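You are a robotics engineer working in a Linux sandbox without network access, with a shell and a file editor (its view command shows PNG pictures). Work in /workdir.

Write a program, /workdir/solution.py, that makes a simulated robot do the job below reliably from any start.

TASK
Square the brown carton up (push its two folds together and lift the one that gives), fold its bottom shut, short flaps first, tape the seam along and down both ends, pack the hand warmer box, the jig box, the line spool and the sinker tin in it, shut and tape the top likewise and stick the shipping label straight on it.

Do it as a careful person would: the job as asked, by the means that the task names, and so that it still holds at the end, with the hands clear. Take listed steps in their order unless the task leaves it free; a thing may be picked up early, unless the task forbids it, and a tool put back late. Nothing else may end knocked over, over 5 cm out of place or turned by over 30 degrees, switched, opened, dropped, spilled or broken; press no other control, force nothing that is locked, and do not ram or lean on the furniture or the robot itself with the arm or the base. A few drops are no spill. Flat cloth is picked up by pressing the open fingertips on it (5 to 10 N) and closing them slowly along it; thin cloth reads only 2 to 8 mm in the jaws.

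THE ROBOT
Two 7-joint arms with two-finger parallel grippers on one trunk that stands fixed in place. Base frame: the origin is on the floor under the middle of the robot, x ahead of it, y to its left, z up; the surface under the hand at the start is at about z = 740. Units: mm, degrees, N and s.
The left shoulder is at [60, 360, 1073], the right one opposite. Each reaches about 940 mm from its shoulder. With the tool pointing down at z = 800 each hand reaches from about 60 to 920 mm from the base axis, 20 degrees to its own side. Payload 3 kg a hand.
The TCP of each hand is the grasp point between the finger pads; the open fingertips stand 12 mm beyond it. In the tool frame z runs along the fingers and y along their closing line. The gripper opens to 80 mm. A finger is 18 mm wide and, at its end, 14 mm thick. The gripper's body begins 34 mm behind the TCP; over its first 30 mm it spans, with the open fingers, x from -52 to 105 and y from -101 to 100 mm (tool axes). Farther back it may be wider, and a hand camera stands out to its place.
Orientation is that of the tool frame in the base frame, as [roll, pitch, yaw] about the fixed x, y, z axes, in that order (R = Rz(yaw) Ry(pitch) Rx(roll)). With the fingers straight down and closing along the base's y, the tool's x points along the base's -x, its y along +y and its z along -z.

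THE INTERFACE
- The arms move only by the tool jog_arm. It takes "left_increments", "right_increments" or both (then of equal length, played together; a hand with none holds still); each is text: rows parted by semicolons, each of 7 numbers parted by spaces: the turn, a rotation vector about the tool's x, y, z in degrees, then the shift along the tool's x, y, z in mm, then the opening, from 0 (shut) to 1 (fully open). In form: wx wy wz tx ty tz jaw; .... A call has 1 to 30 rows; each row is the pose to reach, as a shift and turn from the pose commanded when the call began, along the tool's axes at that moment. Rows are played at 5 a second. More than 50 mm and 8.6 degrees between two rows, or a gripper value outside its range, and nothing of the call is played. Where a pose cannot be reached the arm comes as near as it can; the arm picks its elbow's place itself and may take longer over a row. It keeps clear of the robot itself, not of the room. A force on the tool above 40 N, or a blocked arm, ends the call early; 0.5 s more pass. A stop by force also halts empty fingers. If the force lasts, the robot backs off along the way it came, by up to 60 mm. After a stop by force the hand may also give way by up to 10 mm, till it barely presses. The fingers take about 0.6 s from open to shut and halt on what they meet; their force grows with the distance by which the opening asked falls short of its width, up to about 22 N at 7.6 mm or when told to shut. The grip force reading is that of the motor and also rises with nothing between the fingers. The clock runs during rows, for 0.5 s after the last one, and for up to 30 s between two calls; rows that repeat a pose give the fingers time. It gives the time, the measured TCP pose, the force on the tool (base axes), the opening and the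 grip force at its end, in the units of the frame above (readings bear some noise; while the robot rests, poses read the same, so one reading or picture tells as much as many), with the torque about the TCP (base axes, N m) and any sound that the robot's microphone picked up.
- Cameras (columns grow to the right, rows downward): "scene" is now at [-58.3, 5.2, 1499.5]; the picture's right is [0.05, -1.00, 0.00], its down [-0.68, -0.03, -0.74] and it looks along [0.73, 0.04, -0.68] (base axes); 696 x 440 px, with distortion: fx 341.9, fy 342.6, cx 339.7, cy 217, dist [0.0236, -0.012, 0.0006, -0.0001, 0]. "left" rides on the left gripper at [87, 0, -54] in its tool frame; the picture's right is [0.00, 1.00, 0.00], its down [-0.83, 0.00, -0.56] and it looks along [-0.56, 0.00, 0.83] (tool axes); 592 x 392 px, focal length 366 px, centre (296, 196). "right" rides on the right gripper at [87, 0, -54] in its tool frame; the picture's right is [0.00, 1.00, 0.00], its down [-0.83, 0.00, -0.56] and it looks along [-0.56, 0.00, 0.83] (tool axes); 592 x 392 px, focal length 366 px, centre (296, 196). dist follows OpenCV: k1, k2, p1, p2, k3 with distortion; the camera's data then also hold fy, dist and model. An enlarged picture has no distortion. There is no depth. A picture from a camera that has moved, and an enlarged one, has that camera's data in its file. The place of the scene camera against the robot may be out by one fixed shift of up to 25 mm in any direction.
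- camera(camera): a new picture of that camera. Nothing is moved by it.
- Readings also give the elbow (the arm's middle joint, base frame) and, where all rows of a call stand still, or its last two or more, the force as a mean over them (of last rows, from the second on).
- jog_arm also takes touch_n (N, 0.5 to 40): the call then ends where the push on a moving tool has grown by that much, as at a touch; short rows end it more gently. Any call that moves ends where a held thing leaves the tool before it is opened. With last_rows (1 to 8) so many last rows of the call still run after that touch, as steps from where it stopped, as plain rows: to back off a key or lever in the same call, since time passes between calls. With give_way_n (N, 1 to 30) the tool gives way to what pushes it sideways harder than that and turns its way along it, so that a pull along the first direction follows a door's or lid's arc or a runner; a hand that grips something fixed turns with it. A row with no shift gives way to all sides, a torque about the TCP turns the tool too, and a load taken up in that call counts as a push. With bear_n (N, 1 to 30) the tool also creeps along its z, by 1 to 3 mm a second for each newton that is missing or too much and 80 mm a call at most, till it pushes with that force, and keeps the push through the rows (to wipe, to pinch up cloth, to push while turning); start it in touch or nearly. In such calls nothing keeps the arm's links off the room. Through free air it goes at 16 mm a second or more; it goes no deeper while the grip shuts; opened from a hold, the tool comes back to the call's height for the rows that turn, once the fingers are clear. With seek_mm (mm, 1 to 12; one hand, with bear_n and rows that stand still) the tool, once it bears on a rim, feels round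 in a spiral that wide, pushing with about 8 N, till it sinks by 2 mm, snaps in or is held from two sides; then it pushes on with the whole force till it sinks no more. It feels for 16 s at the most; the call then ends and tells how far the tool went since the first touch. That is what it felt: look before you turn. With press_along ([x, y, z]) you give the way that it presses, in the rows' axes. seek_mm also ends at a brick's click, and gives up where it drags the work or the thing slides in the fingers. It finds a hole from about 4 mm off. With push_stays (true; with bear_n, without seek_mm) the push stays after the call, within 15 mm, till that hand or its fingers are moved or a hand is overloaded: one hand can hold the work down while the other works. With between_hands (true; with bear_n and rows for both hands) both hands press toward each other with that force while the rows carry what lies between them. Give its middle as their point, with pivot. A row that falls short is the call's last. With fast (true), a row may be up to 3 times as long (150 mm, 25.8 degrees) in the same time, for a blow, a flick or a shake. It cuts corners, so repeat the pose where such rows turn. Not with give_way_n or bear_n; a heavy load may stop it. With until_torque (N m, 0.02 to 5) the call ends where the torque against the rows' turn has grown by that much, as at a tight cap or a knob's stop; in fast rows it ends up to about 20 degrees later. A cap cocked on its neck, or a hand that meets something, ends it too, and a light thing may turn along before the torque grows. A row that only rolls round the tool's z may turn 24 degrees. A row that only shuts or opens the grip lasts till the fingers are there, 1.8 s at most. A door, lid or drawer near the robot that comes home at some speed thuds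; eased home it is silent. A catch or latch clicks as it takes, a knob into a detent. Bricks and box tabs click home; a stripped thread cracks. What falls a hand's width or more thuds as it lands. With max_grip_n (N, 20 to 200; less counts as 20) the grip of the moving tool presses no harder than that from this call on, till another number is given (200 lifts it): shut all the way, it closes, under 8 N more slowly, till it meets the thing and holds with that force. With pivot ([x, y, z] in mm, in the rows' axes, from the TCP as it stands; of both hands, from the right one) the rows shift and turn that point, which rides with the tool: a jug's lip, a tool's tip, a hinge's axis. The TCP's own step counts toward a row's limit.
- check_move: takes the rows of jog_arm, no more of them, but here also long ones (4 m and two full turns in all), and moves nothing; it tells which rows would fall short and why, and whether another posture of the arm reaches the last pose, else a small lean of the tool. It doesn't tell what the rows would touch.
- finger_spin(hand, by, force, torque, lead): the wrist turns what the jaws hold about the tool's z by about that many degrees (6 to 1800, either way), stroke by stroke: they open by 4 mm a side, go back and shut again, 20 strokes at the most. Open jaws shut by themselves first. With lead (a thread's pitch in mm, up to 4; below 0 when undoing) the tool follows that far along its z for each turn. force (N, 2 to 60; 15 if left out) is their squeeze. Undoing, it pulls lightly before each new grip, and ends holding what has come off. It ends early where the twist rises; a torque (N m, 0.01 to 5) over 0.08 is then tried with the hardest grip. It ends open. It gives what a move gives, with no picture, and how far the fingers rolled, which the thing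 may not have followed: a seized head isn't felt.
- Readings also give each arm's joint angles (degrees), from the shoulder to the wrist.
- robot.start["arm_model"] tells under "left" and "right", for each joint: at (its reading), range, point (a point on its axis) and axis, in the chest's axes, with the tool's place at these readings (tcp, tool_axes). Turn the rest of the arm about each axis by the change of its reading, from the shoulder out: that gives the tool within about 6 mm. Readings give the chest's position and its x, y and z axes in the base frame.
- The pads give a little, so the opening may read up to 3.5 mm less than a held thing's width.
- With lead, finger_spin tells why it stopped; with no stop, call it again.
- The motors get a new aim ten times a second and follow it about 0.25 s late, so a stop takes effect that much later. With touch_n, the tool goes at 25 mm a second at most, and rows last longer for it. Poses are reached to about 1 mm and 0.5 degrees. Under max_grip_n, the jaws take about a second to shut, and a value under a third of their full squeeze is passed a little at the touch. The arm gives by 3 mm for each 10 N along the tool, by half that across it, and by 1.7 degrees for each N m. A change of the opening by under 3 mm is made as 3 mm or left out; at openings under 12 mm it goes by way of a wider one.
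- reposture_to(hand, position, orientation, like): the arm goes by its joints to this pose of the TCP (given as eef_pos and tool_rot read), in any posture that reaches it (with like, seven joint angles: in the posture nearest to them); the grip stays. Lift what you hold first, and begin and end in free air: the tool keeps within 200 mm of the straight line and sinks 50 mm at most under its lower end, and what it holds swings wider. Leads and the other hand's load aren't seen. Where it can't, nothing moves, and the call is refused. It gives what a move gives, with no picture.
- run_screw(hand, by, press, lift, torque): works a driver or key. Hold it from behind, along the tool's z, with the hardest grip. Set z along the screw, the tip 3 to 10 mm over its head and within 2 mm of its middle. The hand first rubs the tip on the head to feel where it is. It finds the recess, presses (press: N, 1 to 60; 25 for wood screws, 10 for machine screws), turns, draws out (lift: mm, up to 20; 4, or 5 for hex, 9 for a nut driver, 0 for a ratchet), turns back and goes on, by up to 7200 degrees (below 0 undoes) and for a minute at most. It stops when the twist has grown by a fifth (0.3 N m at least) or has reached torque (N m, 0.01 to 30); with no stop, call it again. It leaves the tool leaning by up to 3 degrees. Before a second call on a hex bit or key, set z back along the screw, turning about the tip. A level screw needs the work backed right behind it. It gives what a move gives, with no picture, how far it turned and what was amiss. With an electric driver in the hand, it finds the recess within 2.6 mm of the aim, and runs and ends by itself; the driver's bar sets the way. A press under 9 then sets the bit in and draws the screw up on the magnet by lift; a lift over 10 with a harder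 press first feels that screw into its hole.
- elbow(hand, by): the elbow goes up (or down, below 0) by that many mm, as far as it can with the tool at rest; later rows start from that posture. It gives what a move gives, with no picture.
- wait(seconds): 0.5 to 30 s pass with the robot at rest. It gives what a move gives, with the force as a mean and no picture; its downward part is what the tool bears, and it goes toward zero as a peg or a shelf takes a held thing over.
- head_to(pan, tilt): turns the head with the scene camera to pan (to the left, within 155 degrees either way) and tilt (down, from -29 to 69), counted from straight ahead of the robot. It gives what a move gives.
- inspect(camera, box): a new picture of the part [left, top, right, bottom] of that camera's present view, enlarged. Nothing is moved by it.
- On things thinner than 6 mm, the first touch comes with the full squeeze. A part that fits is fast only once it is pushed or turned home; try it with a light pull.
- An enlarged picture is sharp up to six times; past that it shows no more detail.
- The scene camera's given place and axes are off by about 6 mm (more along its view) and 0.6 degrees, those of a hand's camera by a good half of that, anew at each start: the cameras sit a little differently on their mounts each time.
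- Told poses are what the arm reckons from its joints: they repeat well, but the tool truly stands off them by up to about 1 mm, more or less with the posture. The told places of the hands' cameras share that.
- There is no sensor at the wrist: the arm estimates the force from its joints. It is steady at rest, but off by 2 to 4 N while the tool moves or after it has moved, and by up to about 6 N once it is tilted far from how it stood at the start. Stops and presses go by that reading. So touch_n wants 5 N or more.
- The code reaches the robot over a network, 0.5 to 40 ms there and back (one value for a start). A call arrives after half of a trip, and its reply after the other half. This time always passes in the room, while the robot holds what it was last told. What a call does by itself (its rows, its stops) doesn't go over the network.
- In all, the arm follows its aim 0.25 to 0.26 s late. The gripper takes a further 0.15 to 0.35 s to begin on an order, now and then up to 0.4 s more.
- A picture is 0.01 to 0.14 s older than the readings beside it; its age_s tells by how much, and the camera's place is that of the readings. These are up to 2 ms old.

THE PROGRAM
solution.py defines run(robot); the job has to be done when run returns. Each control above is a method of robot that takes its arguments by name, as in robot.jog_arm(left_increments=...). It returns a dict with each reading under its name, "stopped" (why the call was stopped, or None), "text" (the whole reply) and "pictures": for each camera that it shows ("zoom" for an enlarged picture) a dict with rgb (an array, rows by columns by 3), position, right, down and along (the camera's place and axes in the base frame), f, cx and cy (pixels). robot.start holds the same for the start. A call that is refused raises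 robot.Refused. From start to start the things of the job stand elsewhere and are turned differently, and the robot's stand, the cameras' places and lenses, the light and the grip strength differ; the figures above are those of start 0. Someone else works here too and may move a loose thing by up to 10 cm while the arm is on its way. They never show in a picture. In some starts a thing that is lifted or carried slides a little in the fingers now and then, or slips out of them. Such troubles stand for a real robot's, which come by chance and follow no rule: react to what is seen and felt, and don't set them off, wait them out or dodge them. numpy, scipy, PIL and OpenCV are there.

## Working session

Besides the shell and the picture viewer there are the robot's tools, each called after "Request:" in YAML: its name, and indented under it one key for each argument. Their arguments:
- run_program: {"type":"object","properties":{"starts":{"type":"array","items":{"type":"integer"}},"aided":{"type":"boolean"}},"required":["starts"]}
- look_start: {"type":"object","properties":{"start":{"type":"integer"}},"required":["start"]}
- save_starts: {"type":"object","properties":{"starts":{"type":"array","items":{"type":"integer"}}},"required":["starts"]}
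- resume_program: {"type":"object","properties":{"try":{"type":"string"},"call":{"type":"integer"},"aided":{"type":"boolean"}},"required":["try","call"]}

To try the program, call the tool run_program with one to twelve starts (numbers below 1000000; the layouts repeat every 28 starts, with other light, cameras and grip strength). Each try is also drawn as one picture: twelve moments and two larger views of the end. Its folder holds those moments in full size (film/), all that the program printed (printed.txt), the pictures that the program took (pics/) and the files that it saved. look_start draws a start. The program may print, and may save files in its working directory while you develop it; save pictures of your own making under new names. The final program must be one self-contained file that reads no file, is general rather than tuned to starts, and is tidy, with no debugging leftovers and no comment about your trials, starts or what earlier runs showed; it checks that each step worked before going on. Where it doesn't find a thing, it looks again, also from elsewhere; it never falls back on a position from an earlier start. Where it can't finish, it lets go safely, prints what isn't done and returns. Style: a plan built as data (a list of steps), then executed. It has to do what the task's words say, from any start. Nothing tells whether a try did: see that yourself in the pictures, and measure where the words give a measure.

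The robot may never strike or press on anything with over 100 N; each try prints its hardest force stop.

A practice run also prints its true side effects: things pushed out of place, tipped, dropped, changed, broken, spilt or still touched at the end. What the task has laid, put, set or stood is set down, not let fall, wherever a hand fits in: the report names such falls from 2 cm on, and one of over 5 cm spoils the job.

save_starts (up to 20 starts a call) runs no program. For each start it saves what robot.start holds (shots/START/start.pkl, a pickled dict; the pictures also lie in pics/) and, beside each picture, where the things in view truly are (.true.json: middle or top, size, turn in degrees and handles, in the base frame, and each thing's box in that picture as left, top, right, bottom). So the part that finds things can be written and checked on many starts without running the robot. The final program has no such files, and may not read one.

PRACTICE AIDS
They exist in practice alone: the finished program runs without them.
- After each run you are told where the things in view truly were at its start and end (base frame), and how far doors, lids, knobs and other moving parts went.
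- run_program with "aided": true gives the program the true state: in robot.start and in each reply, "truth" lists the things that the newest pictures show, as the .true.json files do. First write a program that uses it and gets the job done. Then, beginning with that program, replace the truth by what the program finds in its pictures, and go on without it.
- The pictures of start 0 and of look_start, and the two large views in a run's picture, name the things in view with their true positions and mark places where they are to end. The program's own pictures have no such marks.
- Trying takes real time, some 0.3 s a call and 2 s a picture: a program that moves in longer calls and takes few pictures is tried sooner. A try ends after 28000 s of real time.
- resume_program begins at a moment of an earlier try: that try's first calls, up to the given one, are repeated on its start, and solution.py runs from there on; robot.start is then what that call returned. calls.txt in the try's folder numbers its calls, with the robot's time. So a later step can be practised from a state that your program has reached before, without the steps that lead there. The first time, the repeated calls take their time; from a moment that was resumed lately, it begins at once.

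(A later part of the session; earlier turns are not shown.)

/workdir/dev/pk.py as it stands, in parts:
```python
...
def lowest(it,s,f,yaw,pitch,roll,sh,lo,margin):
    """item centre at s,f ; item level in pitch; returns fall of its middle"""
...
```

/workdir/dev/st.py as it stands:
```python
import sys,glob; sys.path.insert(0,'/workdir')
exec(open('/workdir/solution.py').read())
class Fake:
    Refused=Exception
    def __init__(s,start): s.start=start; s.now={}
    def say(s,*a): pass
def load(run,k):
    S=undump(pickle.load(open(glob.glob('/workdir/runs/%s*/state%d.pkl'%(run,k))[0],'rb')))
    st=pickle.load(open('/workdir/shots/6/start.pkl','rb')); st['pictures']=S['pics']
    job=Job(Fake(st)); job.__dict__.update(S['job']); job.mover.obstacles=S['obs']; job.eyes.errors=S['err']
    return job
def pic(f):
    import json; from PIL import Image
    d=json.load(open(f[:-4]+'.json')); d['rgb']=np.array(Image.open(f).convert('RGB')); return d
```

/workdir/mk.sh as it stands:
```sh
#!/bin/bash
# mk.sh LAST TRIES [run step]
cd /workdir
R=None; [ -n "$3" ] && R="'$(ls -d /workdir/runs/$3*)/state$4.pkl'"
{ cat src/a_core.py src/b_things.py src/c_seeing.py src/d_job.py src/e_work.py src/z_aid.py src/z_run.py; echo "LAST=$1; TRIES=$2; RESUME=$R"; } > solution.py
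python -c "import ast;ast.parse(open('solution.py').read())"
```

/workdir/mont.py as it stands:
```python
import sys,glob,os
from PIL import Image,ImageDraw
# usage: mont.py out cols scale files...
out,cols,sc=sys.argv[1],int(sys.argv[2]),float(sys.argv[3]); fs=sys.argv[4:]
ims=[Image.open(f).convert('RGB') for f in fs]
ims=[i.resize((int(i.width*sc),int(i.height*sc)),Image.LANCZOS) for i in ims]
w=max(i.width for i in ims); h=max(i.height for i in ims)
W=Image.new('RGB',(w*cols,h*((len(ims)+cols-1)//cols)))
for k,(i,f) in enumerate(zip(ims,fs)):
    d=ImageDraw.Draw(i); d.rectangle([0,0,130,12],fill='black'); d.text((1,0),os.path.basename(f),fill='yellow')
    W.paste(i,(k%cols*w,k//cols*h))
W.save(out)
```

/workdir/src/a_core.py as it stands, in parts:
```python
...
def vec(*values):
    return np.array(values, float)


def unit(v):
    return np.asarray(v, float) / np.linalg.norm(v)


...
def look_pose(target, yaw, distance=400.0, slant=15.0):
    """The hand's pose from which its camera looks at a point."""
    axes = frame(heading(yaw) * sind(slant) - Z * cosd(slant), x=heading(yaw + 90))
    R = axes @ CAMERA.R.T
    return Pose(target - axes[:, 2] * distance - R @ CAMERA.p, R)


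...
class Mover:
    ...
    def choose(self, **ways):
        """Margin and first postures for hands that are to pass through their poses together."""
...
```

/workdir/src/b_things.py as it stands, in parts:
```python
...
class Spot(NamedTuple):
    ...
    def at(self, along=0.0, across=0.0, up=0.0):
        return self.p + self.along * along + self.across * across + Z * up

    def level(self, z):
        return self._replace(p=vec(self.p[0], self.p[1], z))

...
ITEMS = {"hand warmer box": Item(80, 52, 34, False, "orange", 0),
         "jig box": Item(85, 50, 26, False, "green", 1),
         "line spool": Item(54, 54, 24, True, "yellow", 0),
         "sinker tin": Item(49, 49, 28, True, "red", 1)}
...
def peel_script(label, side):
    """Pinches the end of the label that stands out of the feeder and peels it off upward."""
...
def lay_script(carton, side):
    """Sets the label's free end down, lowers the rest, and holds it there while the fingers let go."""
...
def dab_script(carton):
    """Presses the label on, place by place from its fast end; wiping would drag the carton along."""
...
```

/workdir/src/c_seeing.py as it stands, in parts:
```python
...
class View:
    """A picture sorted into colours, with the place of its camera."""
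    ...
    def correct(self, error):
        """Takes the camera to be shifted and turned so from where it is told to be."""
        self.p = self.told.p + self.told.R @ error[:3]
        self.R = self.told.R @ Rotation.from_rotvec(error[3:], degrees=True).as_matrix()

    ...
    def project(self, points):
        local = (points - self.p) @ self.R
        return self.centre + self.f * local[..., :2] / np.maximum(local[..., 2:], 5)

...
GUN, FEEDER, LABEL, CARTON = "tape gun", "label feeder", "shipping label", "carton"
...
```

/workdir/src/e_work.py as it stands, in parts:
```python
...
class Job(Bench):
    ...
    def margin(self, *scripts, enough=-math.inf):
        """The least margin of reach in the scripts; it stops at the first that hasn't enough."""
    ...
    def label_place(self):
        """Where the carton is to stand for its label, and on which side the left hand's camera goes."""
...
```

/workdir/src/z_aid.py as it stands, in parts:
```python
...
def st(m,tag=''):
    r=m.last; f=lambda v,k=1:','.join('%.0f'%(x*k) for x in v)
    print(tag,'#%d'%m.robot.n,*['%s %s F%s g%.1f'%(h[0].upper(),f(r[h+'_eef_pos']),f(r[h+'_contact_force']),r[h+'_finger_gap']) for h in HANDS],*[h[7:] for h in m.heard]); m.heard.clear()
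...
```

Request:
resume_program:
  try: "052_start6"
  call: 287
  aided: true

```text
start 6: the program ran to its end; ended at 879 s after 205 calls; force stops 0; side effects: jig box was let fall 3 cm into its place; picture: runs/055_start6/film.png
truly, at the start (base frame, mm): hand warmer box middle [706.0, 147.0, 757.0], turned -56.0 degrees; brown carton inside top [655.0, -125.0, 818.0], turned -90.0 degrees; jig box middle [605.0, 282.0, 753.0], turned 141.0 degrees; line spool middle [577.0, 178.0, 752.0], turned -171.0 degrees; sinker tin middle [710.0, 272.0, 754.0], turned -8.0 degrees; shipping label middle [851.0, 89.0, 815.0], turned -100.0 degrees; brown carton back bottom flap middle [611.0, -275.0, 751.0], turned to 0.0 degrees (shut 90.0, open 0.0); brown carton front bottom flap middle [611.0, -125.0, 742.0], turned to 0.0 degrees (shut 90.0, open 0.0); brown carton left bottom flap middle [615.0, -100.0, 748.0], turned to 0.0 degrees (shut 90.0, open 0.0); brown carton back wall middle [700.0, -275.0, 751.0], turned to 178.0 degrees (shut 90.0, open 0.0); brown carton left wall middle [700.0, -100.0, 748.0], turned to 2.0 degrees (shut 90.0, open 0.0); brown carton back top flap middle [789.0, -275.0, 751.0], turned to 0.0 degrees (shut 90.0, open 0.0); brown carton left top flap middle [785.0, -100.0, 748.0], turned to 0.0 degrees (shut 90.0, open 0.0); brown carton front top flap middle [789.0, -125.0, 742.0], turned to 0.0 degrees (shut 90.0, open 0.0); blue tape gun middle [749.0, -461.0, 769.0], turned 6.0 degrees
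truly, at the end (base frame, mm): brown carton middle [698.0, -18.0, 792.0], turned -56.0 degrees; hand warmer box middle [615.0, -8.0, 764.0], turned -127.0 degrees; brown carton inside top [634.0, -60.0, 748.0], turned -56.0 degrees; jig box middle [660.0, -112.0, 760.0], turned -126.0 degrees; line spool middle [590.0, -80.0, 758.0], turned -101.0 degrees; sinker tin middle [678.0, -44.0, 769.0], turned -127.0 degrees; shipping label middle [851.0, 90.0, 815.0], turned -101.0 degrees
truly, parts that move: brown carton back bottom flap turns from 90 (shut) to 0 (open) degrees: 0 at the start, 0 to 90.3 on the way, 90 at the end; brown carton front bottom flap turns from 90 (shut) to 0 (open) degrees: 0 at the start, 0 to 90.3 on the way, 90 at the end; brown carton left bottom flap turns from 90 (shut) to 0 (open) degrees: 0 at the start, 0 to 90 on the way, 89.7 at the end; brown carton back wall turns from 90 (shut) to 0 (open) degrees: 178 at the start, 90.2 to 178 on the way, 90.2 at the end; brown carton left wall turns from 90 (shut) to 0 (open) degrees: 2 at the start, 2 to 89.8 on the way, 89.8 at the end; brown carton back top flap turns from 90 (shut) to 0 (open) degrees: 0 at the start, -85.6 to 90 on the way, 89.9 at the end; brown carton left top flap turns from 90 (shut) to 0 (open) degrees: 0 at the start, -122.2 to 137.4 on the way, 89.7 at the end; brown carton front top flap turns from 90 (shut) to 0 (open) degrees: 0 at the start, -86.4 to 89.7 on the way, 89.7 at the end
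  C 632 -61 116 89 -52 -49 -52 -46 err [ 0.4 -2.7] -0.2 in=632,-58,748/-64
12 pack the jig box @287 22s
  C 638 -78 115 89 -51 -70 -51 -47 err [-0.1 -2.1] -0.5 
  C 638 -78 114 89 -52 -71 -51 -46 err [-0.1 -2. ] -0.6 in=638,-76,748/-65
13 pack the line spool @315 34s
  C 638 -79 114 88 -51 -71 -51 -46 err [-0.2 -2.2] -0.6 in=638,-76,748/-65
14 pack the sinker tin @357 23s
  C 639 -79 115 89 -51 89 -51 89 err [ 0.1 -2.6] 0.2 in=639,-77,748/-65
15 fold the short top flaps @386 30s
  C 633 -61 119 89 -52 90 -51 90 err [ 0.2 -3.1] 0.3 in=633,-59,748/-61
  C 633 -61 123 89 53 89 59 88 err [-1.6 -1.5] -0.6 in=634,-60,748/-56
16 fold the long top flaps @403 47s
  C 633 -61 124 89 90 90 90 90 err [-1.5 -0.3] -0.2 in=634,-60,748/-56
17 tape the top @439 76s rip snap snap, rip, rip
  TROUBLE #492 stick the label on the poses are out of reach
```

```bash
cd /workdir/runs/055_start6; sed -n '/STEP 13/,/STEP 14/p' log.txt | grep -v " ins " | cut -c1-150 | sed 's/ R 46[0-9],-46[0-9].*|//'; sed -n '/STEP 17/,$p' log.txt | grep "jog\|STEP\|TROU" | sed -n '8,40p' | cut -c1-170
```

```text
# STEP 13 pack the line spool
316 t564 jog l4 q23,-35,-27,133,4,73,-72 | L 466,383,1198 F1,2,0 g78 
317 t565 rep l q35,-9,-27,130,8,55,-29 d2 | L 556,273,1064 F-1,3,-0 g78 
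318 t567 rep l q47,17,-27,128,12,38,13 d2 | L 574,179,894 F-2,-0,0 g78 
319 t0 cam {'camera': 'left'} |  | taken
# SEEN line spool [-2.4 -0.4  0. ] -0.2
320 t568 jog l4 q40,28,-18,127,20,27,8 | L 575,177,805 F1,2,2 g78 
321 t571 jog l1 q37,33,-15,125,22,23,6 | L 574,178,765 F1,1,1 g78 
322 t572 jog l4 q37,33,-15,126,22,23,5 | L 574,178,764 F-0,3,2 g52 
323 t574 jog l4 q39,29,-18,126,20,27,8 | L 574,177,794 F-1,1,0 g52 
324 t575 jog l4 q43,16,-23,128,10,38,14 | L 574,177,894 F-1,-1,1 g52 
325 t577 rep l q39,17,-20,113,9,78,36 d1 | L 527,174,948 F0,0,1 g52 
326 t578 rep l q34,18,-12,105,21,75,54 d1 | L 564,87,996 F-1,2,-1 g52 
327 t580 rep l q42,43,-13,72,28,84,82 d0 | L 599,-70,947 F0,2,-0 g52 
331 t583 rep l q37,24,-16,87,22,81,44 d4 | L 626,54,1063 F-0,-0,0 g52 
332 t585 rep l q33,4,-20,102,15,78,6 d6 | L 604,186,1148 F-1,0,-0 g52 
333 t586 rep l q29,-16,-24,118,9,75,-33 d0 | L 544,302,1192 F-1,0,2 g52 
334 t588 rep l q24,-36,-28,133,3,73,-71 d0 | L 466,382,1198 F-1,0,-0 g52 
#   C 638 -78 115 89 -51 -70 -51 -47 err [-0.1 -2.1] -0.5 
338 t591 rep l q27,-15,-22,116,8,76,-32 d4 | L 549,297,1199 F-0,1,-0 g52 
339 t592 rep l q30,6,-16,99,13,79,7 d4 | L 612,175,1154 F-0,1,0 g52 
340 t595 rep l q34,26,-10,83,18,82,46 d2 | L 633,40,1064 F-2,3,0 g52 
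341 t596 rep l q37,47,-5,66,23,85,85 d0 | L 604,-86,946 F0,1,1 g52 
345 t599 jog l6 q36,54,-3,69,23,75,82 | L 604,-85,835 F1,2,0 g52 
346 t602 jog l14 q36,58,-3,68,24,72,81 | L 604,-86,798 F-2,2,4 g52 
347 t604 jog l4 q36,58,-3,68,24,72,81 | L 604,-86,798 F-1,1,1 g66 
348 t606 jog l5 q36,54,-3,69,23,76,82 | L 604,-85,846 F1,2,0 g66 
349 t608 jog l2 q36,48,-3,67,22,83,85 | L 605,-86,925 F-1,1,1 g66 
350 t609 rep l q21,47,20,56,5,90,61 d1 | L 631,-82,1033 F0,1,-0 g66 
351 t0 cam {'camera': 'left'} |  | taken
352 t611 rep l q23,19,3,81,4,84,17 d1 | L 633,65,1141 F0,2,0 g66 
353 t613 rep l q23,-8,-12,107,4,79,-27 d1 | L 576,251,1216 F0,-1,2 g66 
354 t614 rep l q24,-36,-28,133,3,73,-71 d1 | L 465,382,1198 F0,2,0 g66 
#   C 638 -78 114 89 -52 -71 -51 -46 err [-0.1 -2. ] -0.6 in=638,-76,748/-65
# STEP 14 pack the sinker tin
449 t802 jog l4 q-1,-31,-9,132,16,75,-82 r4 q-73,48,60,116,-78,21,-148 | L 466,383,1198 F1,1,2 g48 R 704,-481,906 F2,3,-6 g22 | 
458 t816 jog l6 q16,29,18,116,-5,21,-21 | L 597,-6,873 F0,2,7 g48 R 724,-213,1011 F1,3,-4 g22 | 
459 t817 jog l4 q16,31,18,116,-6,19,-21 | L 597,-6,860 F1,3,8 g47 R 724,-213,1011 F1,3,-4 g22 | 
460 t818 jog r2 q-60,64,75,115,-126,18,58 | L 597,-6,859 F0,2,8 g47 R 709,-191,990 F1,2,-5 g22 | 
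461 t820 jog r7 q-60,65,77,117,-130,22,61 | L 597,-6,859 F0,2,8 g47 R 696,-171,991 F4,-2,-4 g22 | heard: rip
462 t822 jog r8 q-61,59,80,118,-121,20,57 | L 597,-6,859 F1,2,8 g47 R 696,-171,1035 F4,-1,-4 g22 | heard: rip
463 t826 jog r15 q-60,58,84,122,-123,25,64 | L 597,-6,859 F0,2,8 g47 R 663,-122,1049 F2,3,-6 g22 | heard: rip
464 t828 jog l4 q15,28,19,116,-5,22,-21 | L 597,-7,886 F1,3,0 g48 R 663,-122,1049 F2,4,-6 g22 | 
465 t831 jog l13 q-32,65,65,100,-16,47,-131 | L 648,31,892 F1,2,1 g0 R 663,-122,1048 F1,2,-6 g22 | 
466 t832 jog l3 q-32,66,64,100,-16,46,-132 | L 648,32,875 F0,3,0 g0 R 663,-122,1048 F1,3,-5 g22 | 
467 t834 jog l6 q-31,67,63,99,-16,45,-132 | L 648,32,862 F-1,4,10 g0 R 663,-122,1049 F1,3,-5 g22 | 
468 t839 jog r22 q3,44,66,121,-129,86,63 | L 648,32,862 F-1,2,10 g0 R 484,149,970 F1,6,0 g22 | heard: snap, rip, rip
469 t840 jog r4 q4,45,66,121,-129,86,63 | L 648,32,862 F-1,3,11 g0 R 481,154,970 F3,4,-5 g22 | 
470 t841 jog r4 q4,45,65,121,-129,87,63 | L 648,32,862 F-0,3,10 g0 R 480,154,964 F2,6,-1 g22 | 
471 t843 jog r7 q7,50,61,120,-133,88,66 | L 648,31,862 F-1,3,10 g0 R 480,155,920 F2,6,-4 g22 | heard: rip
472 t846 jog r13 q-17,46,75,126,-131,68,78 | L 648,31,862 F0,3,10 g0 R 513,104,971 F-1,6,-4 g22 | heard: snap
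473 t849 jog r13 q-2,47,69,122,-129,78,74 | L 648,31,862 F0,1,10 g0 R 483,153,955 F2,4,-5 g22 | 
474 t851 jog l4 q-32,61,69,85,-12,63,-131 | L 706,71,997 F1,2,1 g0 R 483,153,955 F3,4,-5 g22 | 
482 t868 jog r5 q-65,58,49,110,-95,16,-138 | L 466,383,1198 F-1,2,0 g0 R 703,-484,807 F0,2,-4 g22 | 
483 t870 jog r1 q-63,62,46,107,-100,15,-134 | L 466,383,1198 F-1,2,0 g0 R 703,-484,777 F0,3,-4 g22 | 
484 t872 jog r4 q-63,61,46,107,-98,15,-135 | L 466,383,1198 F-0,2,0 g0 R 703,-484,777 F1,3,-1 g48 | 
485 t873 jog r3 q-65,57,49,110,-92,16,-140 | L 466,383,1198 F-0,1,0 g0 R 704,-484,816 F2,3,-0 g48 | 
486 t874 jog r3 q-78,47,66,118,-71,24,-154 | L 466,383,1198 F1,-0,-0 g0 R 703,-484,946 F1,2,-0 g48 | 
# STEP 18 stick the label on
# TROUBLE the poses are out of reach
```

```bash
cd /workdir/runs/055_start6/pics; ls *.png | tr '\n' ' '
```

```text
330_zoom.png 335_left.png 344_zoom.png 345_zoom.png 346_zoom.png 354_left.png 358_zoom.png 359_zoom.png 360_zoom.png 364_left.png 373_zoom.png 374_zoom.png 375_zoom.png 381_zoom.png 382_zoom.png 383_zoom.png 388_zoom.png 389_zoom.png 390_zoom.png 397_left.png 401_zoom.png 402_zoom.png 403_zoom.png 408_left.png 416_zoom.png 417_zoom.png 418_zoom.png 427_left.png 432_zoom.png 433_zoom.png 434_zoom.png 440_zoom.png 450_zoom.png 451_zoom.png 452_zoom.png 458_zoom.png 459_zoom.png 460_zoom.png 472_zoom.png 473_zoom.png 474_zoom.png 480_zoom.png 488_zoom.png 489_zoom.png 490_zoom.png 494_right.png 507_zoom.png 508_zoom.png 540_right.png 543_zoom.png 544_zoom.png 545_zoom.png 
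```

```bash
cd /workdir/runs/055_start6/pics; python /workdir/mont.py /workdir/pics/m.png 3 0.75 354_left.png 373_zoom.png 397_left.png 427_left.png 543_zoom.png 544_zoom.png 545_zoom.png 507_zoom.png 450_zoom.png
```

```text
(no output)
```

View /workdir/pics/m.png

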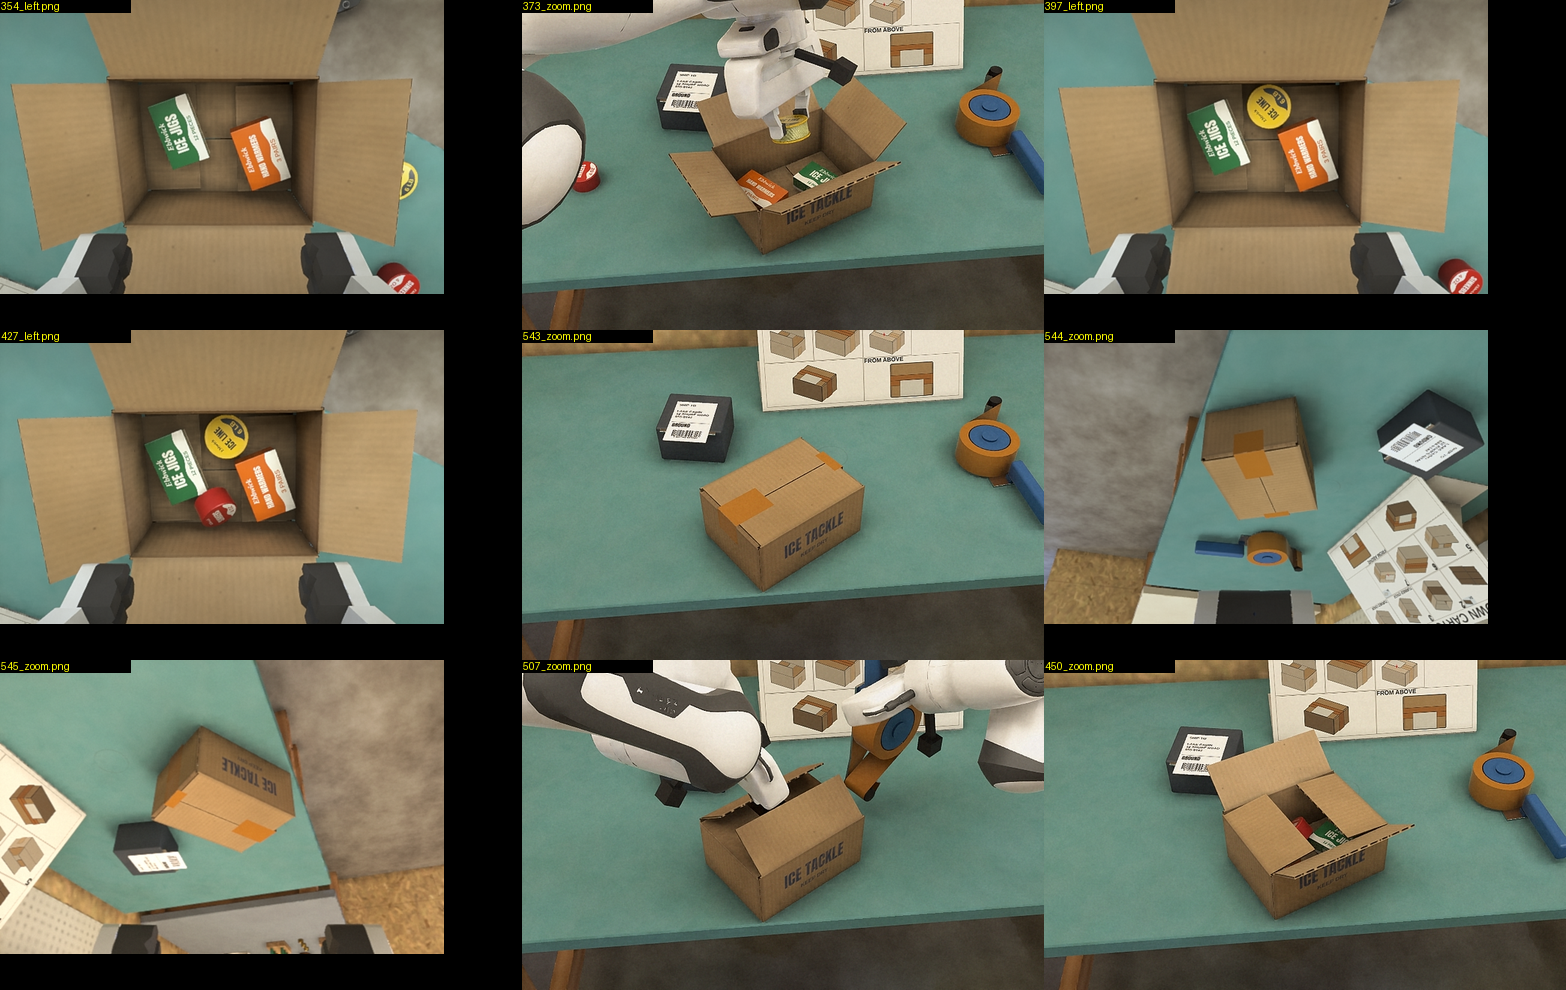

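```bash
cd /workdir; ./mk.sh 99 1; ls dev; cat dev/pk3.py 2>/dev/null | head -70; python - <<'E'
exec(open('/workdir/dev/st.py').read())
job=load('055',18); m=job.mover
L=job.spots[LABEL]; print(L,job.carton)
t=time.time(); spot,side=job.label_place(); print(spot,side,time.time()-t)
print('look',m.choose(left=[look_pose(L.p,L.yaw,260,20)])[0])
for side in (1,-1): print(side,job.margin(peel_script(L,side)),job.margin(lay_script(spot,side)),job.margin(lay_script(spot,side)+dab_script(spot)))
E
```

```text
a1.py
a2.py
b1.py
base.py
c1.py
c2.py
c3.py
col.py
crop.py
d1.py
d10.py
d2.py
d3.py
d4.py
d5.py
d6.py
d7.py
d8.py
d9.py
e1.py
e2.py
ed.py
f1.py
g1.py
job.py
k1.py
k10.py
k11.py
k12.py
k13.py
k14.py
k2.py
k3.py
k4.py
k5.py
k6.py
k7.py
k8.py
k9.py
look1.py
look2.py
look3.py
map.py
p0.py
pk.py
pk2.py
pk3.py
pk4.py
st.py
import sys; a=sys.argv[1:]; __name__='x'; exec(open('/workdir/dev/pk.py').read())
def best(it,s,f,yaws,free,mg):
    fn=lambda v:lowest(it,s,f,v[0] if free else y0,*np.clip(v[1:],-22,22),45,50,mg)
    out=[]
    for y0 in yaws:
        for x0 in sorted((vec(y0,p,r) for p in(-10,0,10,20) for r in(-20,-10,0,10,20)),key=fn)[:2]:
            r=minimize(fn,x0,method='Nelder-Mead',options=dict(initial_simplex=np.vstack([x0,x0+np.eye(3)*6]),maxfev=60)); out.append((r.fun,r.x[0] if free else y0,*np.clip(r.x[1:],-22,22)))
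    return '%2.0f(%4.0f,%3.0f,%3.0f)'%min(out)
if a[0]=='r':
    for s,f in ((0,34),(0,40),(6,40),(12,42),(20,42)): print('round',s,f,*[best(ITEMS['line spool'],s,f,(-60,-120),True,mg) for mg in(3,6,9)])
else:
    for s,f,y in ((50,-22,118),(50,-14,115),(54,-12,112),(56,0,112),(50,0,115),(56,-20,110),(52,10,112)): print('box',s,f,y,*[best(ITEMS['jig box'],s,f,(y,y-180),False,mg) for mg in(3,6,9)])
Spot(p=array([850.40789325,  90.94673078, 815.        ]), yaw=np.float64(-10.27788506923226)) Spot(p=array([632.83866067, -61.23706909, 794.        ]), yaw=np.float64(123.81272928516861))
Spot(p=array([632.83866067, -61.23706909, 794.        ]), yaw=np.float64(123.81272928516861)) 1 0.4071230888366699
look -inf
1 32.3255543038977 11.170393712556491 11.170393712556491
-1 10.827833577037763 28.46956441997919 28.46956441997919
```

```bash
cd /workdir; cat dev/pk.py | head -50; cat dev/pk4.py
```

```text
exec(open('/workdir/dev/p0.py').read())
from scipy.optimize import differential_evolution
def edges(lo,hi,step=5):
    c=block(lo,hi); out=[]
    for i in range(8):
        for j in range(i):
            if (c[i]!=c[j]).sum()==1: out.append(np.linspace(c[i],c[j],int(np.linalg.norm(c[i]-c[j])/step)+2))
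    return np.vstack(out)
BODY=np.vstack([edges((-22,-101,-100),(22,101,-34)),edges((-52,-18,-85),(-28,18,-40)),edges((72,-22,-82),(105,22,-48))])
def clear(P,sh,lo):
    # signed clearance of points (carton frame, z above table) from the funnel of walls and flaps
    d=[]
    for ax,half,other,cz,a in ((0,100,75,101,sh),(1,75,100,105,lo)):
        u=np.abs(P[:,ax])-half; z=P[:,2]-cz; side=np.abs(P[:,1-ax])-other
        t=np.clip(u*sind(a)+z*cosd(a),0,76); n=z*sind(a)-u*cosd(a)
        fl=np.hypot(u-t*sind(a),z-t*cosd(a))*np.sign(n); wall=-u
        dd=np.where((z<0)&(u<0),wall,np.where(z<0,-u,fl))
        d.append(np.where((side>0)&(z>0),np.hypot(np.maximum(dd,0),side),dd))
    return min(d[0].min(),d[1].min())
def lowest(it,s,f,yaw,pitch,roll,sh,lo,margin):
    """item centre at s,f ; item level in pitch; returns fall of its middle"""
    Ri=yawed(yaw)@rot(X,roll); R=Ri@rot(Y,pitch)@DOWN
    fing=np.vstack([edges((-9,w,-34),(9,w+14,12),8)*[1,k,1] for k in(1,-1) for w in[it.width/2+5]])
    tip=Ri@vec(0,0,it.height/2-10); tcp=tip-R[:,2]*12
    P=np.vstack([BODY,fing])@R.T+tcp+[s,f,0]
    a,b=it.height/2,150
    for _ in range(9):
        z=(a+b)/2
        if clear(P+Z*z,sh,lo)>margin: b=z
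        else: a=z
    return b-it.height/2-7
if __name__=='__main__':
    sh,lo=map(float,sys.argv[1:3]); it=ITEMS['line spool']
    for f in (0,15,30,42):
        row=[]
        for s in (0,15,30,45,60):
            r=differential_evolution(lambda v:lowest(it,s,f,*v,sh,lo,5),[(-180,180),(-20,20),(-20,20)],popsize=8,maxiter=22,tol=.02,polish=False,seed=1)
            row.append('%2.0f(%4.0f,%3.0f,%3.0f)'%(r.fun,*r.x))
        print(f,*row)
import sys; a=sys.argv[1:]; __name__='x'; exec(open('/workdir/dev/pk3.py').read().split("if a[0]")[0].split('\n',1)[1].join(["exec(open('/workdir/dev/pk.py').read())\n",""]))
for s,f,y in ((48,-12,115),(48,-12,118),(46,-14,118)): print('box',s,f,y,*[best(ITEMS[n],s,f,(y,),False,mg) for n in('jig box','hand warmer box') for mg in(4,7)])
for s,f in ((4,39),(8,39),(12,40)): print('round',s,f,*[best(ITEMS['line spool'],s,f,(-60,),True,mg) for mg in(3,5,7)])
```

```bash
cd /workdir; python - <<'E'
__name__='x'; exec(open('/workdir/dev/pk.py').read())
def best(it,s,f,y0,free,mg):
    fn=lambda v:lowest(it,s,f,v[0] if free else y0,*np.clip(v[1:],-24,24),46,50,mg)
    out=[]
    for x0 in sorted((vec(y0,p,r) for p in(10,20) for r in(-20,-10,0,10,20)),key=fn)[:2]:
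        r=minimize(fn,x0,method='Nelder-Mead',options=dict(initial_simplex=np.vstack([x0,x0+np.eye(3)*6]),maxfev=60)); out.append((r.fun,r.x[0] if free else y0,*np.clip(r.x[1:],-24,24)))
    return '%2.0f(%4.0f,%3.0f,%3.0f)'%min(out)
J=ITEMS['jig box']; S=ITEMS['line spool']
for s,f,y in ((48,-12,116),(48,-17,116),(48,-22,116),(52,-17,114),(52,-17,110)): print('box',s,f,y,*[best(J,s,f,y,False,mg) for mg in(1,4)],[round(lowest(J,s,f,y,22,-18,46,50,mg)) for mg in (0,2,4)])
for s,f in ((8,39),(3,39),(3,42),(0,42)): print('round',s,f,*[best(S,s,f,-60,True,mg) for mg in(1,4)],[round(lowest(S,s,f,-60,20,16,46,50,mg)) for mg in (0,2,4)])
E
```

```text
box 48 -12 116 20( 116, 24,-20) 24( 116, 24,-20) [22, 24, 27]
box 48 -17 116 23( 116, 24,-19) 27( 116, 24,-19) [25, 28, 31]
box 48 -22 116 25( 116, 24,-17) 48( 116, 24,-10) [30, 67, 70]
box 52 -17 114 25( 114, 24,-20) 29( 114, 24,-20) [28, 30, 33]
box 52 -17 110 25( 110, 24,-22) 29( 110, 24,-22) [32, 35, 38]
round 8 39 15( -62, 20, 18) 22( -61, 19, 17) [19, 22, 25]
round 3 39 14( -63, 22, 15) 25( -58, 19, 15) [16, 26, 60]
round 3 42 13( -63, 24, 16) 27( -61, 24, 15) [18, 26, 60]
round 0 42 17( -61, 24, 15) 38( -61, 22,  8) [42, 61, 64]
```

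```bash
cd /workdir; python - <<'E'
exec(open('/workdir/dev/st.py').read())
import json
print(json.load(open('runs/053_start6/pics/212_zoom.json')).keys())
def sat(v,P):
    px=np.clip(v.project(np.array(P)),0,v.size-1).astype(int); return v.hsv[px[:,1],px[:,0]]
for run,k,ns in (('052',7,(207,208,209)),('053',7,(212,213,214)),('055',18,(543,544,545))):
    job=load(run,k); c=job.carton
    if run=='055': c=c.level(792)
    for n,cam in zip(ns,('scene','left','right')):
        v=View(cam,pic(glob.glob('runs/%s*/pics/%d_zoom.png'%(run,n))[0]),None); v.correct(job.eyes.errors[cam])
        f=lambda P:'%3.0f'%(100*np.median(sat(v,P)[:,1]))
        if cam=='scene': print(run,'seam',*[f([c.at(s,a,53) for a in(-12,-6,6,12)]) for s in range(-90,91,20)],'side',*[f([c.at(s,a,53) for a in(-45,-38,38,45)]) for s in (-60,0,60)])
        for side in (1,-1):
            d=unit(v.p-c.at(103.5*side))@c.along*side
            if d>0.1: print('   ',cam,side,'%.2f'%d,*[f([c.at(103.5*side,a,53-z) for a in(-12,-6,0,6,12)]) for z in range(8,62,8)],'side',*[f([c.at(103.5*side,a,53-z) for a in(-45,-38,38,45)]) for z in (15,30)])
E
```

```text
dict_keys(['position', 'right', 'down', 'along', 'f', 'cx', 'cy', 'age_s'])
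052 seam  76  76  76  76  76  76  77  76  76  77 side  47  48  47
    scene 1 0.32  66  51  48  50  50  49  49 side  49  49
    left 1 0.78  49  49  50  50  50  50  50 side  49  50
    right -1 0.37  61  61  61  62  62  62  62 side  46  46
053 seam  75  76  75  76  75  76  76  76  76  76 side  46  47  47
    scene 1 0.32  69  63  61  60  62  62  63 side  49  49
    left 1 0.78  78  77  77  77  77  77  77 side  49  49
    right -1 0.37  62  62  62  62  63  63  64 side  47  48
055 seam  77  47  46  47  47  47  47  77  76  76 side  48  48  48
    scene 1 0.33  65  63  63  63  62  56  48 side  47  48
    left 1 0.71  77  77  78  77  71  49  48 side  47  48
    right -1 0.31  61  55  55  54  56  57  58 side  48  48
```

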